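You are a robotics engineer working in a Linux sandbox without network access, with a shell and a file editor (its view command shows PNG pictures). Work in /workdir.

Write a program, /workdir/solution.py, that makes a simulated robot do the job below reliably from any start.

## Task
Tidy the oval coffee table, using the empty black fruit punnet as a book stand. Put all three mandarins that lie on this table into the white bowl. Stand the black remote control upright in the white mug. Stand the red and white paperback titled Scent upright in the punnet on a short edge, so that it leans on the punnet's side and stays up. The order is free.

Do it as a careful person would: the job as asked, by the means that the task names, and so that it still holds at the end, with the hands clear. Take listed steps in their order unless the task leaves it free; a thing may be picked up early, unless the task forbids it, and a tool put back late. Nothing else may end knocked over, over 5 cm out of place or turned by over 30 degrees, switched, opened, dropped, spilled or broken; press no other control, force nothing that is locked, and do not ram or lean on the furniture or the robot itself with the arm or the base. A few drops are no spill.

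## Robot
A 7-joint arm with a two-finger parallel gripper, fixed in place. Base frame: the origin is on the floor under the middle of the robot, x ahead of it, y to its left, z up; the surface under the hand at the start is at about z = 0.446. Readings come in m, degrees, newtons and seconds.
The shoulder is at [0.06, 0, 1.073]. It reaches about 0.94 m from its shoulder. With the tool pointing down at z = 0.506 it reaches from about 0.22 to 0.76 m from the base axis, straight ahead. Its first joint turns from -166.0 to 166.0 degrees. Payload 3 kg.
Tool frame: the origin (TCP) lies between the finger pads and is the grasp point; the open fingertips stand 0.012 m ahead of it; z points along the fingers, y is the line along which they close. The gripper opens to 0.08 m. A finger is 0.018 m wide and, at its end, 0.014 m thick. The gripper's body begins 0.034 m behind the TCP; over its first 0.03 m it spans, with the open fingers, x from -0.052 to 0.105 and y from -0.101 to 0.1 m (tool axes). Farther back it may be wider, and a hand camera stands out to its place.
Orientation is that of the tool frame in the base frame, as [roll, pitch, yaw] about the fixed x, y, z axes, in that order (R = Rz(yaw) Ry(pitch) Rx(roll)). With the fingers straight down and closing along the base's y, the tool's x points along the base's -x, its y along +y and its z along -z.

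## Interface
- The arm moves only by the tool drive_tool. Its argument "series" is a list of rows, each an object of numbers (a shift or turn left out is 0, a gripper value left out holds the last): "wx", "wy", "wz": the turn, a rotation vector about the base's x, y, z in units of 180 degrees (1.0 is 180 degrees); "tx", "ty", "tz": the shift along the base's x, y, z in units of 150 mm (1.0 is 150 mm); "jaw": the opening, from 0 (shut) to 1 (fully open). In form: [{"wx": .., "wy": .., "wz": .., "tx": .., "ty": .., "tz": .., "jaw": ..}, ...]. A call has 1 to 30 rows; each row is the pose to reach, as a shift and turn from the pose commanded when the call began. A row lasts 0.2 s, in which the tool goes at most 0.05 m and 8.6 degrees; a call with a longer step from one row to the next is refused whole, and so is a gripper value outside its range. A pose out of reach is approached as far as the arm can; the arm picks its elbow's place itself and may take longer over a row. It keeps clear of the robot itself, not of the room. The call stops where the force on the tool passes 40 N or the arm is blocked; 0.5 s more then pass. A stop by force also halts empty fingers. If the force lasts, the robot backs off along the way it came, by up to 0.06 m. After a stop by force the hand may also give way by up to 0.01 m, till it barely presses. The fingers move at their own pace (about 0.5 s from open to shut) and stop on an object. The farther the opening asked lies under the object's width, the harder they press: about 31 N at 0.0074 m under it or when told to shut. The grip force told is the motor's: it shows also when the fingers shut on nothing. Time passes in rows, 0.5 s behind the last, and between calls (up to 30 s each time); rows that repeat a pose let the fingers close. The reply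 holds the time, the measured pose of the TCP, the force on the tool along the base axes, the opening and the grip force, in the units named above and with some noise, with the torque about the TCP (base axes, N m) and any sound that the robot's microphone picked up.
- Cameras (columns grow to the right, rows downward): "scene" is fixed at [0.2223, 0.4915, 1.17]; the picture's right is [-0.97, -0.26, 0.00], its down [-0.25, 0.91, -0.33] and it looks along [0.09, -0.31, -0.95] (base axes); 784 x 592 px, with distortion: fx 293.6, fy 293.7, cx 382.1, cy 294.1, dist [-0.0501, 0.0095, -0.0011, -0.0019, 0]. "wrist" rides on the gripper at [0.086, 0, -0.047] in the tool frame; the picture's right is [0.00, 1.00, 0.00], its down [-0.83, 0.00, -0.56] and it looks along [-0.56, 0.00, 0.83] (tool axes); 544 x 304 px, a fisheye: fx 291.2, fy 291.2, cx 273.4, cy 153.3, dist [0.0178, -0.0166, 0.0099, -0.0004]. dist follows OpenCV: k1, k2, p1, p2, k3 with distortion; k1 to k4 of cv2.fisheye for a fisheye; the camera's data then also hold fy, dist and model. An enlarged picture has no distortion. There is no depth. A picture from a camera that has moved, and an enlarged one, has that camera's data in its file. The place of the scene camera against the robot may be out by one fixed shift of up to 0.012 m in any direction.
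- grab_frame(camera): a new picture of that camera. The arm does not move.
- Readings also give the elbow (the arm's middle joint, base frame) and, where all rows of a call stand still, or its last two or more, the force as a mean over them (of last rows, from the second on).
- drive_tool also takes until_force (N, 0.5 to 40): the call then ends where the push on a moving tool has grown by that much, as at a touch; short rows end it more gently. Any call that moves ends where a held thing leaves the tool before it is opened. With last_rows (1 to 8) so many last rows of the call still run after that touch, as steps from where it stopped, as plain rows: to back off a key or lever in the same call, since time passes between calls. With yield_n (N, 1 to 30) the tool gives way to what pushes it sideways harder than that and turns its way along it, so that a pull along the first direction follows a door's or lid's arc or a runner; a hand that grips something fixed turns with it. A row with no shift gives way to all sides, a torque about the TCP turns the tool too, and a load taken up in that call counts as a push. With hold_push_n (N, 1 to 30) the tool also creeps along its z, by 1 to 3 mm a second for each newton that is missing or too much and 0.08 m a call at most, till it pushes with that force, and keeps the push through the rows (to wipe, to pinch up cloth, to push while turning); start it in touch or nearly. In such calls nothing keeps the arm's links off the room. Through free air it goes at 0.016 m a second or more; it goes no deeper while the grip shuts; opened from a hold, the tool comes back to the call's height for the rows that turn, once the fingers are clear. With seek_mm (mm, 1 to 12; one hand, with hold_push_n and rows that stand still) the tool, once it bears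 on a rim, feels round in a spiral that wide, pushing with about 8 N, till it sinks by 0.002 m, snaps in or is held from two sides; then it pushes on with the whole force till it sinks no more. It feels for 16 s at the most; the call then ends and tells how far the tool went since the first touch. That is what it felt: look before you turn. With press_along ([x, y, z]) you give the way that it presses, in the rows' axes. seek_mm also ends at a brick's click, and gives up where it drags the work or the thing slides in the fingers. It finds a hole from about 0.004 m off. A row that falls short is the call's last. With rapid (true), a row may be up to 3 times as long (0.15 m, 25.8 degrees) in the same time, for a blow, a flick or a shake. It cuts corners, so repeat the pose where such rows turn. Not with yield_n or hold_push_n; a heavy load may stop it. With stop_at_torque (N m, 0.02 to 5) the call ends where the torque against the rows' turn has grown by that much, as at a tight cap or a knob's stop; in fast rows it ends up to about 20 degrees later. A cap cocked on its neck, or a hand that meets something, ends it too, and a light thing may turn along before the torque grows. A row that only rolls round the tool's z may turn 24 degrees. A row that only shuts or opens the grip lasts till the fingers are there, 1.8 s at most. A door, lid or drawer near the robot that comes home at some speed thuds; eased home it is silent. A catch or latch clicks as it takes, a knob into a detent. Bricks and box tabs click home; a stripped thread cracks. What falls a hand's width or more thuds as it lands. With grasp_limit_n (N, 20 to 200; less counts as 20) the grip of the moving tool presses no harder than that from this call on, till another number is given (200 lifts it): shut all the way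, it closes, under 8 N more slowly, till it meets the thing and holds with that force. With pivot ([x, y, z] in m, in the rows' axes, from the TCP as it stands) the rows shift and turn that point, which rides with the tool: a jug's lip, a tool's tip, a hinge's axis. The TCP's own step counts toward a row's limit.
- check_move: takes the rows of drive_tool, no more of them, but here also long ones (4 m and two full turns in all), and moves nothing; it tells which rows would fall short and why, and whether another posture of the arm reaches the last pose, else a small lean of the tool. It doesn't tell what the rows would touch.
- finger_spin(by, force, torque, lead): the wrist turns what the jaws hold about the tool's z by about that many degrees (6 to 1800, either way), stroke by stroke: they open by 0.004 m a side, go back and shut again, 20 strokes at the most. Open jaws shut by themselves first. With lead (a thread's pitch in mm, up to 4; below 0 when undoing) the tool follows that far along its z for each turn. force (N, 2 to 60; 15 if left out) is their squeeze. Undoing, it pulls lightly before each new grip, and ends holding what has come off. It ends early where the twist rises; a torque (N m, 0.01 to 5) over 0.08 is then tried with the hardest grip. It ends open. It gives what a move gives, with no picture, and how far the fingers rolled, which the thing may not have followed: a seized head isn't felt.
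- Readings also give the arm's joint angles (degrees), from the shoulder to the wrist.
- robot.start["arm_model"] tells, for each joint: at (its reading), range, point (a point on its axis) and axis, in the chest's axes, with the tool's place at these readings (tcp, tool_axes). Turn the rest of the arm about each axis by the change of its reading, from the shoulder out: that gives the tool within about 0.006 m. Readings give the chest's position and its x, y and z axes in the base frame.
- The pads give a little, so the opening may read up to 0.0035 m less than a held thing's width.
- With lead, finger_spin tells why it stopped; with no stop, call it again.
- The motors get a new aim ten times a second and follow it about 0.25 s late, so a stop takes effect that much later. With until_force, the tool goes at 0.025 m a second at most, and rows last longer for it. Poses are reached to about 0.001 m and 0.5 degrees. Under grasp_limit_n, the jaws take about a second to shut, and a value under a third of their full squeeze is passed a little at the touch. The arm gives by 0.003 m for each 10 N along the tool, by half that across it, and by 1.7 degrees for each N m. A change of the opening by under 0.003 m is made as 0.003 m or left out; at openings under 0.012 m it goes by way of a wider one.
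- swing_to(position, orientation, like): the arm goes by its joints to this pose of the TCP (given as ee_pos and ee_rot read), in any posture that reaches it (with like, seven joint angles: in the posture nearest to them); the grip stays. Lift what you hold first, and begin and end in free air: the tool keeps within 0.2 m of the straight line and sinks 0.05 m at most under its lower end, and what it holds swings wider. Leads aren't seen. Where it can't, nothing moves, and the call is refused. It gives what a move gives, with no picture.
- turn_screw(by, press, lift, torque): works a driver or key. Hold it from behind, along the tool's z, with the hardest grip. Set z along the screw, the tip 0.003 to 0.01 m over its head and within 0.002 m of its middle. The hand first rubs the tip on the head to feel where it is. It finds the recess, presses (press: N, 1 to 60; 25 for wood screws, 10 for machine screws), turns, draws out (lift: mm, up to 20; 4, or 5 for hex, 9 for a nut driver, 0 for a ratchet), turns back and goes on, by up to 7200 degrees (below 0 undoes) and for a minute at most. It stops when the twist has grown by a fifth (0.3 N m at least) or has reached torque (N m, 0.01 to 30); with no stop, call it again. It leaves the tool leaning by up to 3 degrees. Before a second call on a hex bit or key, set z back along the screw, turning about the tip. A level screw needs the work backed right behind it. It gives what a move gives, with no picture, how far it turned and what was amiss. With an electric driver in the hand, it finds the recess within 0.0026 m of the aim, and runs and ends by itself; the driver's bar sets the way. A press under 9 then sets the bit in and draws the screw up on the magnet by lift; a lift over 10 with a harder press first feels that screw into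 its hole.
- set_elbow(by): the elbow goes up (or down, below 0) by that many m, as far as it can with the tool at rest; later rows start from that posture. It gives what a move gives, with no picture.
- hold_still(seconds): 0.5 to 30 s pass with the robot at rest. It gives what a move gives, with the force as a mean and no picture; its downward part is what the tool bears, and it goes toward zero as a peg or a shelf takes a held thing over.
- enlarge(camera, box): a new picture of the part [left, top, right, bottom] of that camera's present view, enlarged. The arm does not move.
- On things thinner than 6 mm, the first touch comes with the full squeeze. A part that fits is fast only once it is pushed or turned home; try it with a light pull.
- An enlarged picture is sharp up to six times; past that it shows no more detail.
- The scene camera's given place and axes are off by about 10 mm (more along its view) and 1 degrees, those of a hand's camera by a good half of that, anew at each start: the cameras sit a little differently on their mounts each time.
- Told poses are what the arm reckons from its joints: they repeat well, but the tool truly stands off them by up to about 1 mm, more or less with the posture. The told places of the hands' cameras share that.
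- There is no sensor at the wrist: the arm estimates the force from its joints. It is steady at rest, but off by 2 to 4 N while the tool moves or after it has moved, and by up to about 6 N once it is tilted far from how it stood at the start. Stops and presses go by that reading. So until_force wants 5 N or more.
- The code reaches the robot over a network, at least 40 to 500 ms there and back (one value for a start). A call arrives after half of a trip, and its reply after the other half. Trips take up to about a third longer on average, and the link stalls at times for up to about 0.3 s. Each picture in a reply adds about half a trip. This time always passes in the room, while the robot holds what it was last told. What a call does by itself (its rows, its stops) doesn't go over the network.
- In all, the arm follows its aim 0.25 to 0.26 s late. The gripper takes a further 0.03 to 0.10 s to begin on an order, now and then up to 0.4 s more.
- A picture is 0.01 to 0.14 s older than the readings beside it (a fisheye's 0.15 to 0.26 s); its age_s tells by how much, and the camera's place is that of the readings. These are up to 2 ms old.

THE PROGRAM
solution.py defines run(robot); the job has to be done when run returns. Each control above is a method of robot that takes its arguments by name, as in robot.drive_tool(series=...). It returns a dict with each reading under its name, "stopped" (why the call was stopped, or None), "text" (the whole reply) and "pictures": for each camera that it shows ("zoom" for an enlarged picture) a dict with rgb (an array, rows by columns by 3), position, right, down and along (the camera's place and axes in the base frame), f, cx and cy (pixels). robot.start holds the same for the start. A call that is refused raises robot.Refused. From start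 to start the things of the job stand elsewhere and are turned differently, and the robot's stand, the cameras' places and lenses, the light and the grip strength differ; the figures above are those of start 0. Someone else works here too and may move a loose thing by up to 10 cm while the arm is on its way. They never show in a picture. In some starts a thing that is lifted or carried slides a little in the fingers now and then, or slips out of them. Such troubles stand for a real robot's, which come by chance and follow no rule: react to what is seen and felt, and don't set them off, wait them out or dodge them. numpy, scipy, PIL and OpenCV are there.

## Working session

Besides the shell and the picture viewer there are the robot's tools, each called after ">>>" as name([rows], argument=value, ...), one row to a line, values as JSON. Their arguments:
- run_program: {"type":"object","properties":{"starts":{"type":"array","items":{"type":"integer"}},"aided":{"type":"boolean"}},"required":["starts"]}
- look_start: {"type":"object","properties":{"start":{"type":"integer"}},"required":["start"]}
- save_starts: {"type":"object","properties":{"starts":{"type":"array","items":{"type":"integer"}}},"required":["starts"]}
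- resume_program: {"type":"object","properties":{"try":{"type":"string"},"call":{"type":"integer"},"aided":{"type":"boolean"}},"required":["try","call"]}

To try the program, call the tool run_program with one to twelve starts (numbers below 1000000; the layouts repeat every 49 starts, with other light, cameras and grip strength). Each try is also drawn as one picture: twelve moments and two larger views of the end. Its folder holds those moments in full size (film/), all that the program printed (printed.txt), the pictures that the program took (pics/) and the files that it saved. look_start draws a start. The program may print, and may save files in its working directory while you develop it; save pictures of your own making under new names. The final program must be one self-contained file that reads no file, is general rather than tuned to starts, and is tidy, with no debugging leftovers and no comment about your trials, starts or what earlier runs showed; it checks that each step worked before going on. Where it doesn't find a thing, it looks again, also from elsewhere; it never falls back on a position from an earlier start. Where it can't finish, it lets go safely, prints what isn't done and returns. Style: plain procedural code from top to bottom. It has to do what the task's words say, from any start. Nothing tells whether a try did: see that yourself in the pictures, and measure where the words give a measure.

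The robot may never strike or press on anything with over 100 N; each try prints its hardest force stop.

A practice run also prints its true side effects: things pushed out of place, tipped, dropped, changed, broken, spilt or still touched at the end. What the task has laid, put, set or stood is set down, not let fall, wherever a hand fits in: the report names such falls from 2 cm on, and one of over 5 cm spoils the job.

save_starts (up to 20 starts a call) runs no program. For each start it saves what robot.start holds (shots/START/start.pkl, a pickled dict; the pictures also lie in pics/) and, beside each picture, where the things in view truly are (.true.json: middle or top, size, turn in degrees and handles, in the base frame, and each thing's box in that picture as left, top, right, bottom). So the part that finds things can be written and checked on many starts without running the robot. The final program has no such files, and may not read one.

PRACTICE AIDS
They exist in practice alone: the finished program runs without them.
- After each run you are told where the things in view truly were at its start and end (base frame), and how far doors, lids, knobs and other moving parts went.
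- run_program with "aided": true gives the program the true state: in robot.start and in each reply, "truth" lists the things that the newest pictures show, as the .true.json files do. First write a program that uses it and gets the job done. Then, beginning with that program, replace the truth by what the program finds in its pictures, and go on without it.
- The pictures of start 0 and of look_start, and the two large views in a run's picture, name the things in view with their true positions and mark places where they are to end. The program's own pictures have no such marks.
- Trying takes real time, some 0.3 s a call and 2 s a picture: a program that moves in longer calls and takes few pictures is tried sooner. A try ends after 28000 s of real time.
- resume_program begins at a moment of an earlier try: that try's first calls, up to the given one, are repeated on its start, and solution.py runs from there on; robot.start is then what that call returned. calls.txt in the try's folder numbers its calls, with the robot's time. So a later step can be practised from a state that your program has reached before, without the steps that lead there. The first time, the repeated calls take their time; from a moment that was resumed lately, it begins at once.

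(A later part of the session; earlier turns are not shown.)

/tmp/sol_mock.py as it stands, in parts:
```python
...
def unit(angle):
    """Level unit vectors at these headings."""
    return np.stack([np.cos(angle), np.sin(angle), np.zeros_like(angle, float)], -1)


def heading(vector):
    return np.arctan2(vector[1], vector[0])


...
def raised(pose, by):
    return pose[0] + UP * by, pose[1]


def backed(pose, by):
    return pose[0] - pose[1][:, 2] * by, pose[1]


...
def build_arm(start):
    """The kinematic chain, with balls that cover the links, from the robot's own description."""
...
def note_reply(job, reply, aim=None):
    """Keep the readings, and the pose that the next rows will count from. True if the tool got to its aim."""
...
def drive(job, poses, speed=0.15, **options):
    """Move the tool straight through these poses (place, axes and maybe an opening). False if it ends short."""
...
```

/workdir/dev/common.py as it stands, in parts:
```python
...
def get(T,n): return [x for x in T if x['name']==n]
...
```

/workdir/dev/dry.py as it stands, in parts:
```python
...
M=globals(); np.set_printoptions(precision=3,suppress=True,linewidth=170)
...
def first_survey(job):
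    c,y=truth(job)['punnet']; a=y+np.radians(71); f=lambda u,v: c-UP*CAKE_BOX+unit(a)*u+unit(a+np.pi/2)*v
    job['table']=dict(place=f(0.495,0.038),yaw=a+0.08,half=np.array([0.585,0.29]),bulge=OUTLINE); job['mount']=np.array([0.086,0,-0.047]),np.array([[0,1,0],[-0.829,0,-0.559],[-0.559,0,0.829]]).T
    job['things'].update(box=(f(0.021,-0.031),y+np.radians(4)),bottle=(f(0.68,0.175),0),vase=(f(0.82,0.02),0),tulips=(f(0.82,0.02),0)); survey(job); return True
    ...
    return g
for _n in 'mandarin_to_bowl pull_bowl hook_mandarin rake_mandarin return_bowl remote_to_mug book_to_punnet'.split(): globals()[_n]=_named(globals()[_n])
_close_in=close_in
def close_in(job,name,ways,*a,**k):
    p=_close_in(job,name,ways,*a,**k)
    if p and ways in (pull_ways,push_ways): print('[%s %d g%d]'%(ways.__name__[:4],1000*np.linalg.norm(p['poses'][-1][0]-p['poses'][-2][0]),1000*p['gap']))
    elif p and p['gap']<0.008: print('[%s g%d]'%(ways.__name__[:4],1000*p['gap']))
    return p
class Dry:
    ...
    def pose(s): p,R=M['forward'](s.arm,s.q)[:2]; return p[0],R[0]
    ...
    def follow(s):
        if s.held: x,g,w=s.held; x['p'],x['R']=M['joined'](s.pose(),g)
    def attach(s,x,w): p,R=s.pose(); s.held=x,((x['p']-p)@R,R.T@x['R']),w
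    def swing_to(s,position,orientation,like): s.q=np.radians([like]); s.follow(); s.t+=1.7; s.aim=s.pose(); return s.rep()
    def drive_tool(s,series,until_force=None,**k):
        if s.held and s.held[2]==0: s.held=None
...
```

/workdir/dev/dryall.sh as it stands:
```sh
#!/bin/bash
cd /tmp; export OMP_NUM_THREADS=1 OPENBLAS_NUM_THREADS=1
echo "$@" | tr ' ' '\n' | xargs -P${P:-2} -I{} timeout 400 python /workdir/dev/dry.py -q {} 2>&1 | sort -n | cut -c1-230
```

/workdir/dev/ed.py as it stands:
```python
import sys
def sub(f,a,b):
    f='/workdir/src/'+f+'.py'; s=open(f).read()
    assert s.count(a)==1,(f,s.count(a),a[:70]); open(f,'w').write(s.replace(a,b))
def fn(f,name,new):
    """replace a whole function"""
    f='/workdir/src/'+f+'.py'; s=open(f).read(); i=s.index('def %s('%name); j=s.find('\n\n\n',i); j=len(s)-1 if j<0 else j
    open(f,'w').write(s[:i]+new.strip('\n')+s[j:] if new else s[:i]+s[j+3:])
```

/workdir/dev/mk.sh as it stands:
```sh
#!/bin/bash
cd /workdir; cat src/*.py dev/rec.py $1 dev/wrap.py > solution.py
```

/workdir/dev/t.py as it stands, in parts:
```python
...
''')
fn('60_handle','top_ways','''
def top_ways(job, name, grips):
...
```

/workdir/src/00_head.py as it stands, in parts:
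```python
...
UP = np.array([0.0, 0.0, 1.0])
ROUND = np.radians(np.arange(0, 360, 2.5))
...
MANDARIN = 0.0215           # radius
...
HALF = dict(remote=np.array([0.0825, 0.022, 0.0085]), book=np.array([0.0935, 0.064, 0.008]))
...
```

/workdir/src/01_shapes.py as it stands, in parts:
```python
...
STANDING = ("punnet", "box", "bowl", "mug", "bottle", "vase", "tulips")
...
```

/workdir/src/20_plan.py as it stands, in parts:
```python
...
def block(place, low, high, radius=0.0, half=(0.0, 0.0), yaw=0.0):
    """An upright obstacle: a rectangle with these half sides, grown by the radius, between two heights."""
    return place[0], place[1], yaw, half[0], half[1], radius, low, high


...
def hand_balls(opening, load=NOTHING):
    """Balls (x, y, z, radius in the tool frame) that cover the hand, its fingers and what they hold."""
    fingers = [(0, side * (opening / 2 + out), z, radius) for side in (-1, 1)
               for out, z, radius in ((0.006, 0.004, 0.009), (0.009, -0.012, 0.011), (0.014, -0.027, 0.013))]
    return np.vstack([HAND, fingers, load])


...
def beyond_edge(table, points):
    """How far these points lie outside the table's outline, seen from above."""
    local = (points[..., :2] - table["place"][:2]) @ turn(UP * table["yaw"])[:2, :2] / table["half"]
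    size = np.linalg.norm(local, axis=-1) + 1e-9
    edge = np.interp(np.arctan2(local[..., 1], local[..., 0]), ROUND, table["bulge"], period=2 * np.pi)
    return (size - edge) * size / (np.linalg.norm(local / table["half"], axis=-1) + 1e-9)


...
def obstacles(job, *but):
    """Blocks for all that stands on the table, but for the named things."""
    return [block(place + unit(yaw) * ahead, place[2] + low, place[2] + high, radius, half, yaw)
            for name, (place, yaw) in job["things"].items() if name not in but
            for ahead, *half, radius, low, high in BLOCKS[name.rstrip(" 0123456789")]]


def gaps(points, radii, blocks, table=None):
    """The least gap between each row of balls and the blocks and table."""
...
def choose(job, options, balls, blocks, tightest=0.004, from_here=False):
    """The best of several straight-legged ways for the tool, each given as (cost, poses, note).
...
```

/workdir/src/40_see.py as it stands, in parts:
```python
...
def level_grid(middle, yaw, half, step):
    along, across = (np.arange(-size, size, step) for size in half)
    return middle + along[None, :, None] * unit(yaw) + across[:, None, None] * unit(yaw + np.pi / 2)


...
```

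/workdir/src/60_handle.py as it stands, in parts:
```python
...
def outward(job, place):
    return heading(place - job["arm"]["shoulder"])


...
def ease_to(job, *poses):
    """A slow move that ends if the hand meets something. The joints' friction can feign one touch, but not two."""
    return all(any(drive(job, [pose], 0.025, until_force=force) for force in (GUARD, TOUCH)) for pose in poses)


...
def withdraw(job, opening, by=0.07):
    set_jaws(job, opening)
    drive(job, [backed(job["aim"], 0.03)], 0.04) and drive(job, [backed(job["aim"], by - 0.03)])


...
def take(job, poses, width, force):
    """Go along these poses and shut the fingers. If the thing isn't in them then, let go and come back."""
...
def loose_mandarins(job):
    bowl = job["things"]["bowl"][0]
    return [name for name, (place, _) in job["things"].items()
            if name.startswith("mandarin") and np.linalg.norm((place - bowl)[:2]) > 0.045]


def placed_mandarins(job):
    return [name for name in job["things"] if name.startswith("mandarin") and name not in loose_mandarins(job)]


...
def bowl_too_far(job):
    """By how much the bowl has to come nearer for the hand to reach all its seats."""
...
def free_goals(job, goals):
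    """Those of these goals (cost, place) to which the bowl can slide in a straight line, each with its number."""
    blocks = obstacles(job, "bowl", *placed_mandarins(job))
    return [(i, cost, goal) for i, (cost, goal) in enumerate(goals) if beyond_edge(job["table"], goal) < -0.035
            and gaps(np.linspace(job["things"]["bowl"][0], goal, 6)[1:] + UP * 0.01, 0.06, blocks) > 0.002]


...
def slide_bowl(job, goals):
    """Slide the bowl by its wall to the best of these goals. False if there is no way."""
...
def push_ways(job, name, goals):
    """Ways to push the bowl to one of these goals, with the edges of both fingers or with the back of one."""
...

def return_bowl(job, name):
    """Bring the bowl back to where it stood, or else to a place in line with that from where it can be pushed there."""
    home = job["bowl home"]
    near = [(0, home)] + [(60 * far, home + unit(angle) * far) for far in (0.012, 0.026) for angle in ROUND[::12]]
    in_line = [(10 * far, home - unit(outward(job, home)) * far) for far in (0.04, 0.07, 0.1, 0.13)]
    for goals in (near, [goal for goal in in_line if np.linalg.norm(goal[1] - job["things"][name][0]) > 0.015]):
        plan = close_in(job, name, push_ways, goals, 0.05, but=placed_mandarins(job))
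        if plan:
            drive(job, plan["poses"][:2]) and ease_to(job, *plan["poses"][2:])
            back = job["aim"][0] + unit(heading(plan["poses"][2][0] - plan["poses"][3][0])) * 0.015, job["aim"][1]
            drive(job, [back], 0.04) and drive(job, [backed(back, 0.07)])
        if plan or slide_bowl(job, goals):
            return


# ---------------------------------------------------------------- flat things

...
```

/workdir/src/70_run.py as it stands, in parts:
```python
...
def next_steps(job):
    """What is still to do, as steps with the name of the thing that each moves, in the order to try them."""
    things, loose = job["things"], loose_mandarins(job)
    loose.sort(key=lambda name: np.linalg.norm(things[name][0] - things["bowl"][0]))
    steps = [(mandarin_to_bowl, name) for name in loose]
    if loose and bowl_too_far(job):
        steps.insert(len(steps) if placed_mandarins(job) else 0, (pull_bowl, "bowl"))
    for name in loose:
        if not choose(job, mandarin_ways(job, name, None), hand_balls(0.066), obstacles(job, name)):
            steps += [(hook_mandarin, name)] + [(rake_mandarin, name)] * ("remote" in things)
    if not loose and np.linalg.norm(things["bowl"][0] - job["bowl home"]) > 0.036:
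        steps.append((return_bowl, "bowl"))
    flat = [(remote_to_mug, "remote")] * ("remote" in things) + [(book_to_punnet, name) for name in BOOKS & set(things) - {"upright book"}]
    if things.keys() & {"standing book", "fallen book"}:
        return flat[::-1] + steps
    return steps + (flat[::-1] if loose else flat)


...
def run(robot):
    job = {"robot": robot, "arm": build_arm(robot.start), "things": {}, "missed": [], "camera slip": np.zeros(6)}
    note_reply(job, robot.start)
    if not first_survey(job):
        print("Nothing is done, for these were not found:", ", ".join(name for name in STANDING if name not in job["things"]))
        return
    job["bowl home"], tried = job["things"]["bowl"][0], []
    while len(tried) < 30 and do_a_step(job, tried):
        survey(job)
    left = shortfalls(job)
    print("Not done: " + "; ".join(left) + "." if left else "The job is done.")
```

```bash
cd /workdir/dev && python - <<'E'
from ed import *
fn('60_handle','pull_bowl','')
sub('60_handle','def return_bowl(job, name):','''def near_home(job):
    """Goals (cost, place) that count as the bowl's own place."""
    home = job["bowl home"]
    return [(0, home)] + [(60 * far, home + unit(angle) * far) for far in (0.012, 0.026) for angle in ROUND[::12]]


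def pull_bowl(job, name):
    """Bring the bowl into the hand's reach, best to a place from where it is easily pushed back."""
    bowl, shift = job["things"][name][0], bowl_too_far(job) + 0.004
    goals = [(2 * abs(skew) + 20 * more, bowl - unit(outward(job, bowl) + skew) * (shift / np.cos(skew) + more))
             for skew in np.radians(np.arange(-60, 61, 10)) for more in (0, 0.02)]
    rated = []
    for _, cost, goal in free_goals(job, goals):
        there = dict(job, things={**{other: job["things"][other] for other in STANDING}, name: (goal, 0.0)})
        back = choose(there, push_ways(there, name, near_home(job)), hand_balls(0.05), obstacles(there, name), 0.01)
        rated.append((cost + (back["cost"] if back else 8), goal))
    slide_bowl(job, rated)


def return_bowl(job, name):''')
fn('60_handle','return_bowl','''
def return_bowl(job, name):
    """Bring the bowl back to where it stood, or else to a place in line with that from where it can be pushed there."""
    home, bowl = job["bowl home"], job["things"][name][0]
    in_line = [(10 * far, home - unit(outward(job, home)) * far) for far in (0.04, 0.07, 0.1, 0.13)]
    in_line = [goal for goal in in_line if np.linalg.norm(goal[1] - bowl) > 0.015]
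    for goals in (near_home(job), in_line):
        plan = close_in(job, name, push_ways, goals, 0.05, but=placed_mandarins(job))
        if plan:
            poses = plan["poses"]
            drive(job, poses[:2]) and ease_to(job, *poses[2:])
            back = job["aim"][0] + unit(heading(poses[2][0] - poses[3][0])) * 0.015, job["aim"][1]
            drive(job, [back], 0.04) and drive(job, [backed(back, 0.07)])
            return
    slide_bowl(job, near_home(job)) or slide_bowl(job, in_line)
''')
E
cd ..; bash dev/dryall.sh 25 42 1 21 | sed 's/The job is done./OK/'
```

```text
1 34s T248 M151 [pull 40 g41] pul  man  man  man [push 48 g31] ret rem boo boo OK
21 30s T246 M152 [pull 38 g17] pul  man  man  man [push 46 g20] ret rem boo boo OK
25 22s T241 M143 [pull 99 g26] pul  man  man  man [push 93 g7] ret rem boo boo OK
42 58s T288 M146 boo boo rem [pull 105 g7] pul  man  man  man [pull 99 g24] ret rem rem Not done: only 0 of the three mandarins can be seen in the bowl.
```

```bash
cd /workdir && cat > /tmp/t2.py <<'E'
import sys; sys.argv=['x','-q']
exec(open('/workdir/dev/dry.py').read())
ims=[]
for n in (25,42):
    r=Dry(n); job={"robot": r, "arm": build_arm(r.start), "things": {}, "missed": [], "camera slip": np.zeros(6)}; note_reply(job,r.start); first_survey(job); job['bowl home']=job['things']['bowl'][0]
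    name='bowl'; bowl, shift = job["things"][name][0], bowl_too_far(job) + 0.004
    print(n,'bowl',bowl,np.linalg.norm((bowl-job['arm']['shoulder'])[:2]),shift)
    for skew in np.radians(np.arange(-60,61,10)):
        goal=bowl - unit(outward(job, bowl) + skew) * (shift / np.cos(skew))
        there = dict(job, things={**{other: job["things"][other] for other in STANDING}, name: (goal, 0.0)})
        back = choose(there, push_ways(there, name, near_home(job)), hand_balls(0.05), obstacles(there, name), 0.002)
        only=dict(job,things={o:job['things'][o] for o in STANDING})
        print('  ',round(np.degrees(skew)),bool(free_goals(job,[(0,goal)])),bool(free_goals(only,[(0,goal)])),back and (back['note'],round(back['cost'],2),round(back['gap'],3)))
    G=level_grid(np.array([0.55,0.25,r.z]),0.0,(0.45,0.5),0.0015); im=np.full(G.shape,255,np.uint8); im[beyond_edge(job['table'],G)<0]=(190,210,230)
    for b in obstacles(job): im[gaps((G*(1,1,0)+UP*(b[6]+0.005))[...,None,:],0,[b])<=0]//=np.uint8(2)
    ims.append(im[::-1])
cv2.imwrite('/workdir/view/a.jpg',np.hstack(ims))
E
python /tmp/t2.py
```

```text
25 bowl [0.719 0.421 0.452] 0.7819987212265759 0.07600000000000001
   -60 False False None
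   -50 True True None
   -40 True True ((17, 10, 90), np.float64(4.72), np.float64(0.007))
   -30 False True ((0, 10, 90), np.float64(2.61), np.float64(0.013))
   -20 False True ((0, 10, 90), np.float64(1.66), np.float64(0.037))
   -10 False True ((0, 10, 90), np.float64(1.58), np.float64(0.052))
   0 False True ((0, 20, 0), np.float64(1.17), np.float64(0.04))
   10 False True ((0, 20, 0), np.float64(1.21), np.float64(0.051))
   20 False True ((0, 20, 0), np.float64(1.32), np.float64(0.04))
   30 False True ((0, 20, 0), np.float64(1.61), np.float64(0.023))
   40 False True ((23, 20, 270), np.float64(4.59), np.float64(0.011))
   50 True True None
   60 False False None
42 bowl [ 0.855 -0.131  0.455] 0.8058194648927265 0.096
   -60 False False None
   -50 False False None
   -40 False False None
   -30 False True ((6, 10, 90), np.float64(2.86), np.float64(0.032))
   -20 False True ((0, 10, 90), np.float64(2.15), np.float64(0.049))
   -10 False True ((0, 10, 90), np.float64(1.99), np.float64(0.061))
   0 False True ((0, 10, 270), np.float64(1.96), np.float64(0.032))
   10 False True ((0, 10, 270), np.float64(1.99), np.float64(0.054))
   20 False True ((0, 10, 270), np.float64(2.14), np.float64(0.064))
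   30 False True ((8, 10, 270), np.float64(2.84), np.float64(0.051))
   40 False True None
   50 False True None
   60 False False None
```

View /workdir/view/a.jpg

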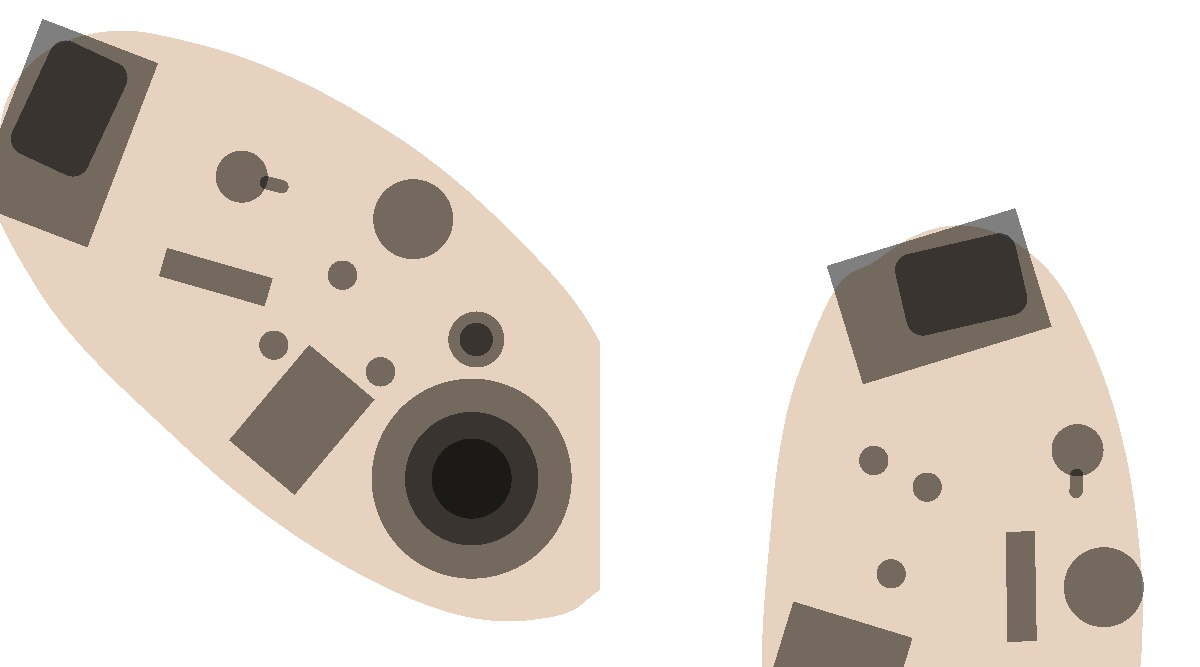

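```bash
cd /workdir/dev && python - <<'E'
from ed import *
fn('60_handle','pull_bowl','''
def bowl_lane(job):
    """A block over the stretch that the bowl needs for a straight pull, and the things of the job that lie in it."""
    bowl, far = job["things"]["bowl"][0], bowl_too_far(job) + 0.02
    lane = block(bowl - unit(outward(job, bowl)) * far / 2, 0, 1, 0.065, (far / 2, 0), outward(job, bowl))
    path = np.linspace(bowl, bowl - unit(outward(job, bowl)) * far, 9) + UP * 0.01
    names = loose_mandarins(job) + [name for name in job["things"] if name in HALF]
    return lane, [name for name in names if gaps(path, 0.065, obstacles(job, *job["things"].keys() - {name})) < 0]


def aside_ways(job, name, lane):
    """Ways to take a mandarin out of the bowl's lane, keeping it just over the table."""
    place, blocks, shifts = job["things"][name][0], obstacles(job, name), []
    for course, far in product(ROUND[::8], (0.05, 0.09, 0.13)):
        path = place + UP * MANDARIN + unit(course) * np.linspace(0.02, far, 7)[:, None]
        room = gaps(path[-1:], MANDARIN, blocks + [lane])
        if gaps(path, MANDARIN, blocks) > 0.004 and room > 0.008 and beyond_edge(job["table"], path[-1]) < -0.06:
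            shifts.append((5 * far + 30 * max(0.05 - room, 0) + 5 * np.linalg.norm(path[-1] - job["table"]["place"]), course, far))
    return [(cost + more, poses[:3] + [(poses[2][0] + unit(course) * far, poses[2][1])], (note, course, far))
            for cost, poses, note in mandarin_ways(job, name, None) for more, course, far in sorted(shifts)[:5]]


def move_aside(job, name):
    plan = close_in(job, name, aside_ways, bowl_lane(job)[0], 0.066)
    if plan and take(job, plan["poses"][:3], 2 * MANDARIN, 20):
        drive(job, [raised(pose, 0.002) for pose in plan["poses"][2:]] + plan["poses"][3:], 0.06)
        withdraw(job, 0.06)


def pull_bowl(job, name):
    """Bring the bowl into reach, to a place from where it is easily pushed back if its lane can be cleared for that."""
    things, shift, blocked = job["things"], bowl_too_far(job) + 0.004, bowl_lane(job)[1]
    goals = [(2 * abs(skew), things[name][0] - unit(outward(job, things[name][0]) + skew) * shift / np.cos(skew))
             for skew in np.radians(np.arange(-60, 61, 10))]
    staying, rated = {other: things[other] for other in things if other in STANDING or "upright" in other}, []
    for _, cost, goal in free_goals(job, goals):
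        there = dict(job, things={**staying, name: (goal, 0.0)})
        back = choose(there, push_ways(there, name, near_home(job)), hand_balls(0.05), obstacles(there, name), 0.012)
        if back and back["cost"] < 4 or not blocked:
            rated.append((cost + (back["cost"] if back else 8), goal))
    slide_bowl(job, rated)
''')
sub('70_run','''        steps.insert(len(steps) if placed_mandarins(job) else 0, (pull_bowl, "bowl"))
''','''        pulling = [(pull_bowl, "bowl")] + [(move_aside, name) for name in bowl_lane(job)[1] if name in loose]
        steps = steps + pulling if placed_mandarins(job) else pulling + steps
''')
for f in ('dry.py','rec.py'):
    s=open(f).read().replace("'mandarin_to_bowl pull_bowl","'move_aside mandarin_to_bowl pull_bowl")
    s=s.replace("if s.held: x,g,w=s.held; x['p'],x['R']=M['joined'](s.pose(),g)","""if s.held:
            x,g,w=s.held; old=x['p'].copy(); x['p'],x['R']=M['joined'](s.pose(),g)
            for y in s.T:
                if y.get('in') and x['name']=='rice bowl': y['p'][:2]+=(x['p']-old)[:2]""")
    open(f,'w').write(s)
E
cd ..; bash dev/dryall.sh 25 42 4 9 28 47 40 19 13 38 | sed 's/The job is done./OK/'
```

```text
4 41s T294 M139 [pull 76 g31] pul  man  man [remo g4] rak  man [push 112 g24] ret [remo g4] rem boo boo OK
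9 26s T226 M145 [pull 71 g30] pul  man  man  man [push 107 g30] ret [remo g5] rem boo boo OK
13 32s T233 M156 [pull 75 g24] pul  man  man  man [push 95 g44] ret rem boo boo OK
19 34s T241 M145 [pull 85 g14] pul  man  man  man [push 94 g31] ret rem boo boo OK
25 27s T257 M144  mov [pull 76 g35] pul  man  man  man [push 83 g32] ret rem boo boo OK
28 36s T245 M138 [pull 67 g23] pul  man  man  man [push 104 g37] ret rem rem boo boo OK
38 30s T238 M154 [pull 71 g27] pul  man  man  man [push 92 g63] ret rem boo boo OK
40 33s T254 M152 [pull 89 g12] pul [mand g4]  man  man  man [push 97 g44] ret rem boo boo OK
42 50s T266 M146 boo boo rem rem [pull 67 g40] pul  man  man  man [push 103 g28] ret OK
47 60s T299 M150 hoo hoo boo boo [slid g5] rem [pull 79 g27] pul  man  man  man [push 100 g24] ret rem OK
```

```bash
cd /workdir && grep -n "def move_aside\|def bowl_lane\|def near_home" src/60_handle.py && bash dev/mk.sh && python -c "import ast;ast.parse(open('solution.py').read())" && wc -l solution.py; df -h /workdir | tail -1
```

```text
272:def near_home(job):
278:def bowl_lane(job):
299:def move_aside(job, name):
1834 solution.py
/dev/vda        252G  3.0G   79G   4% /
```

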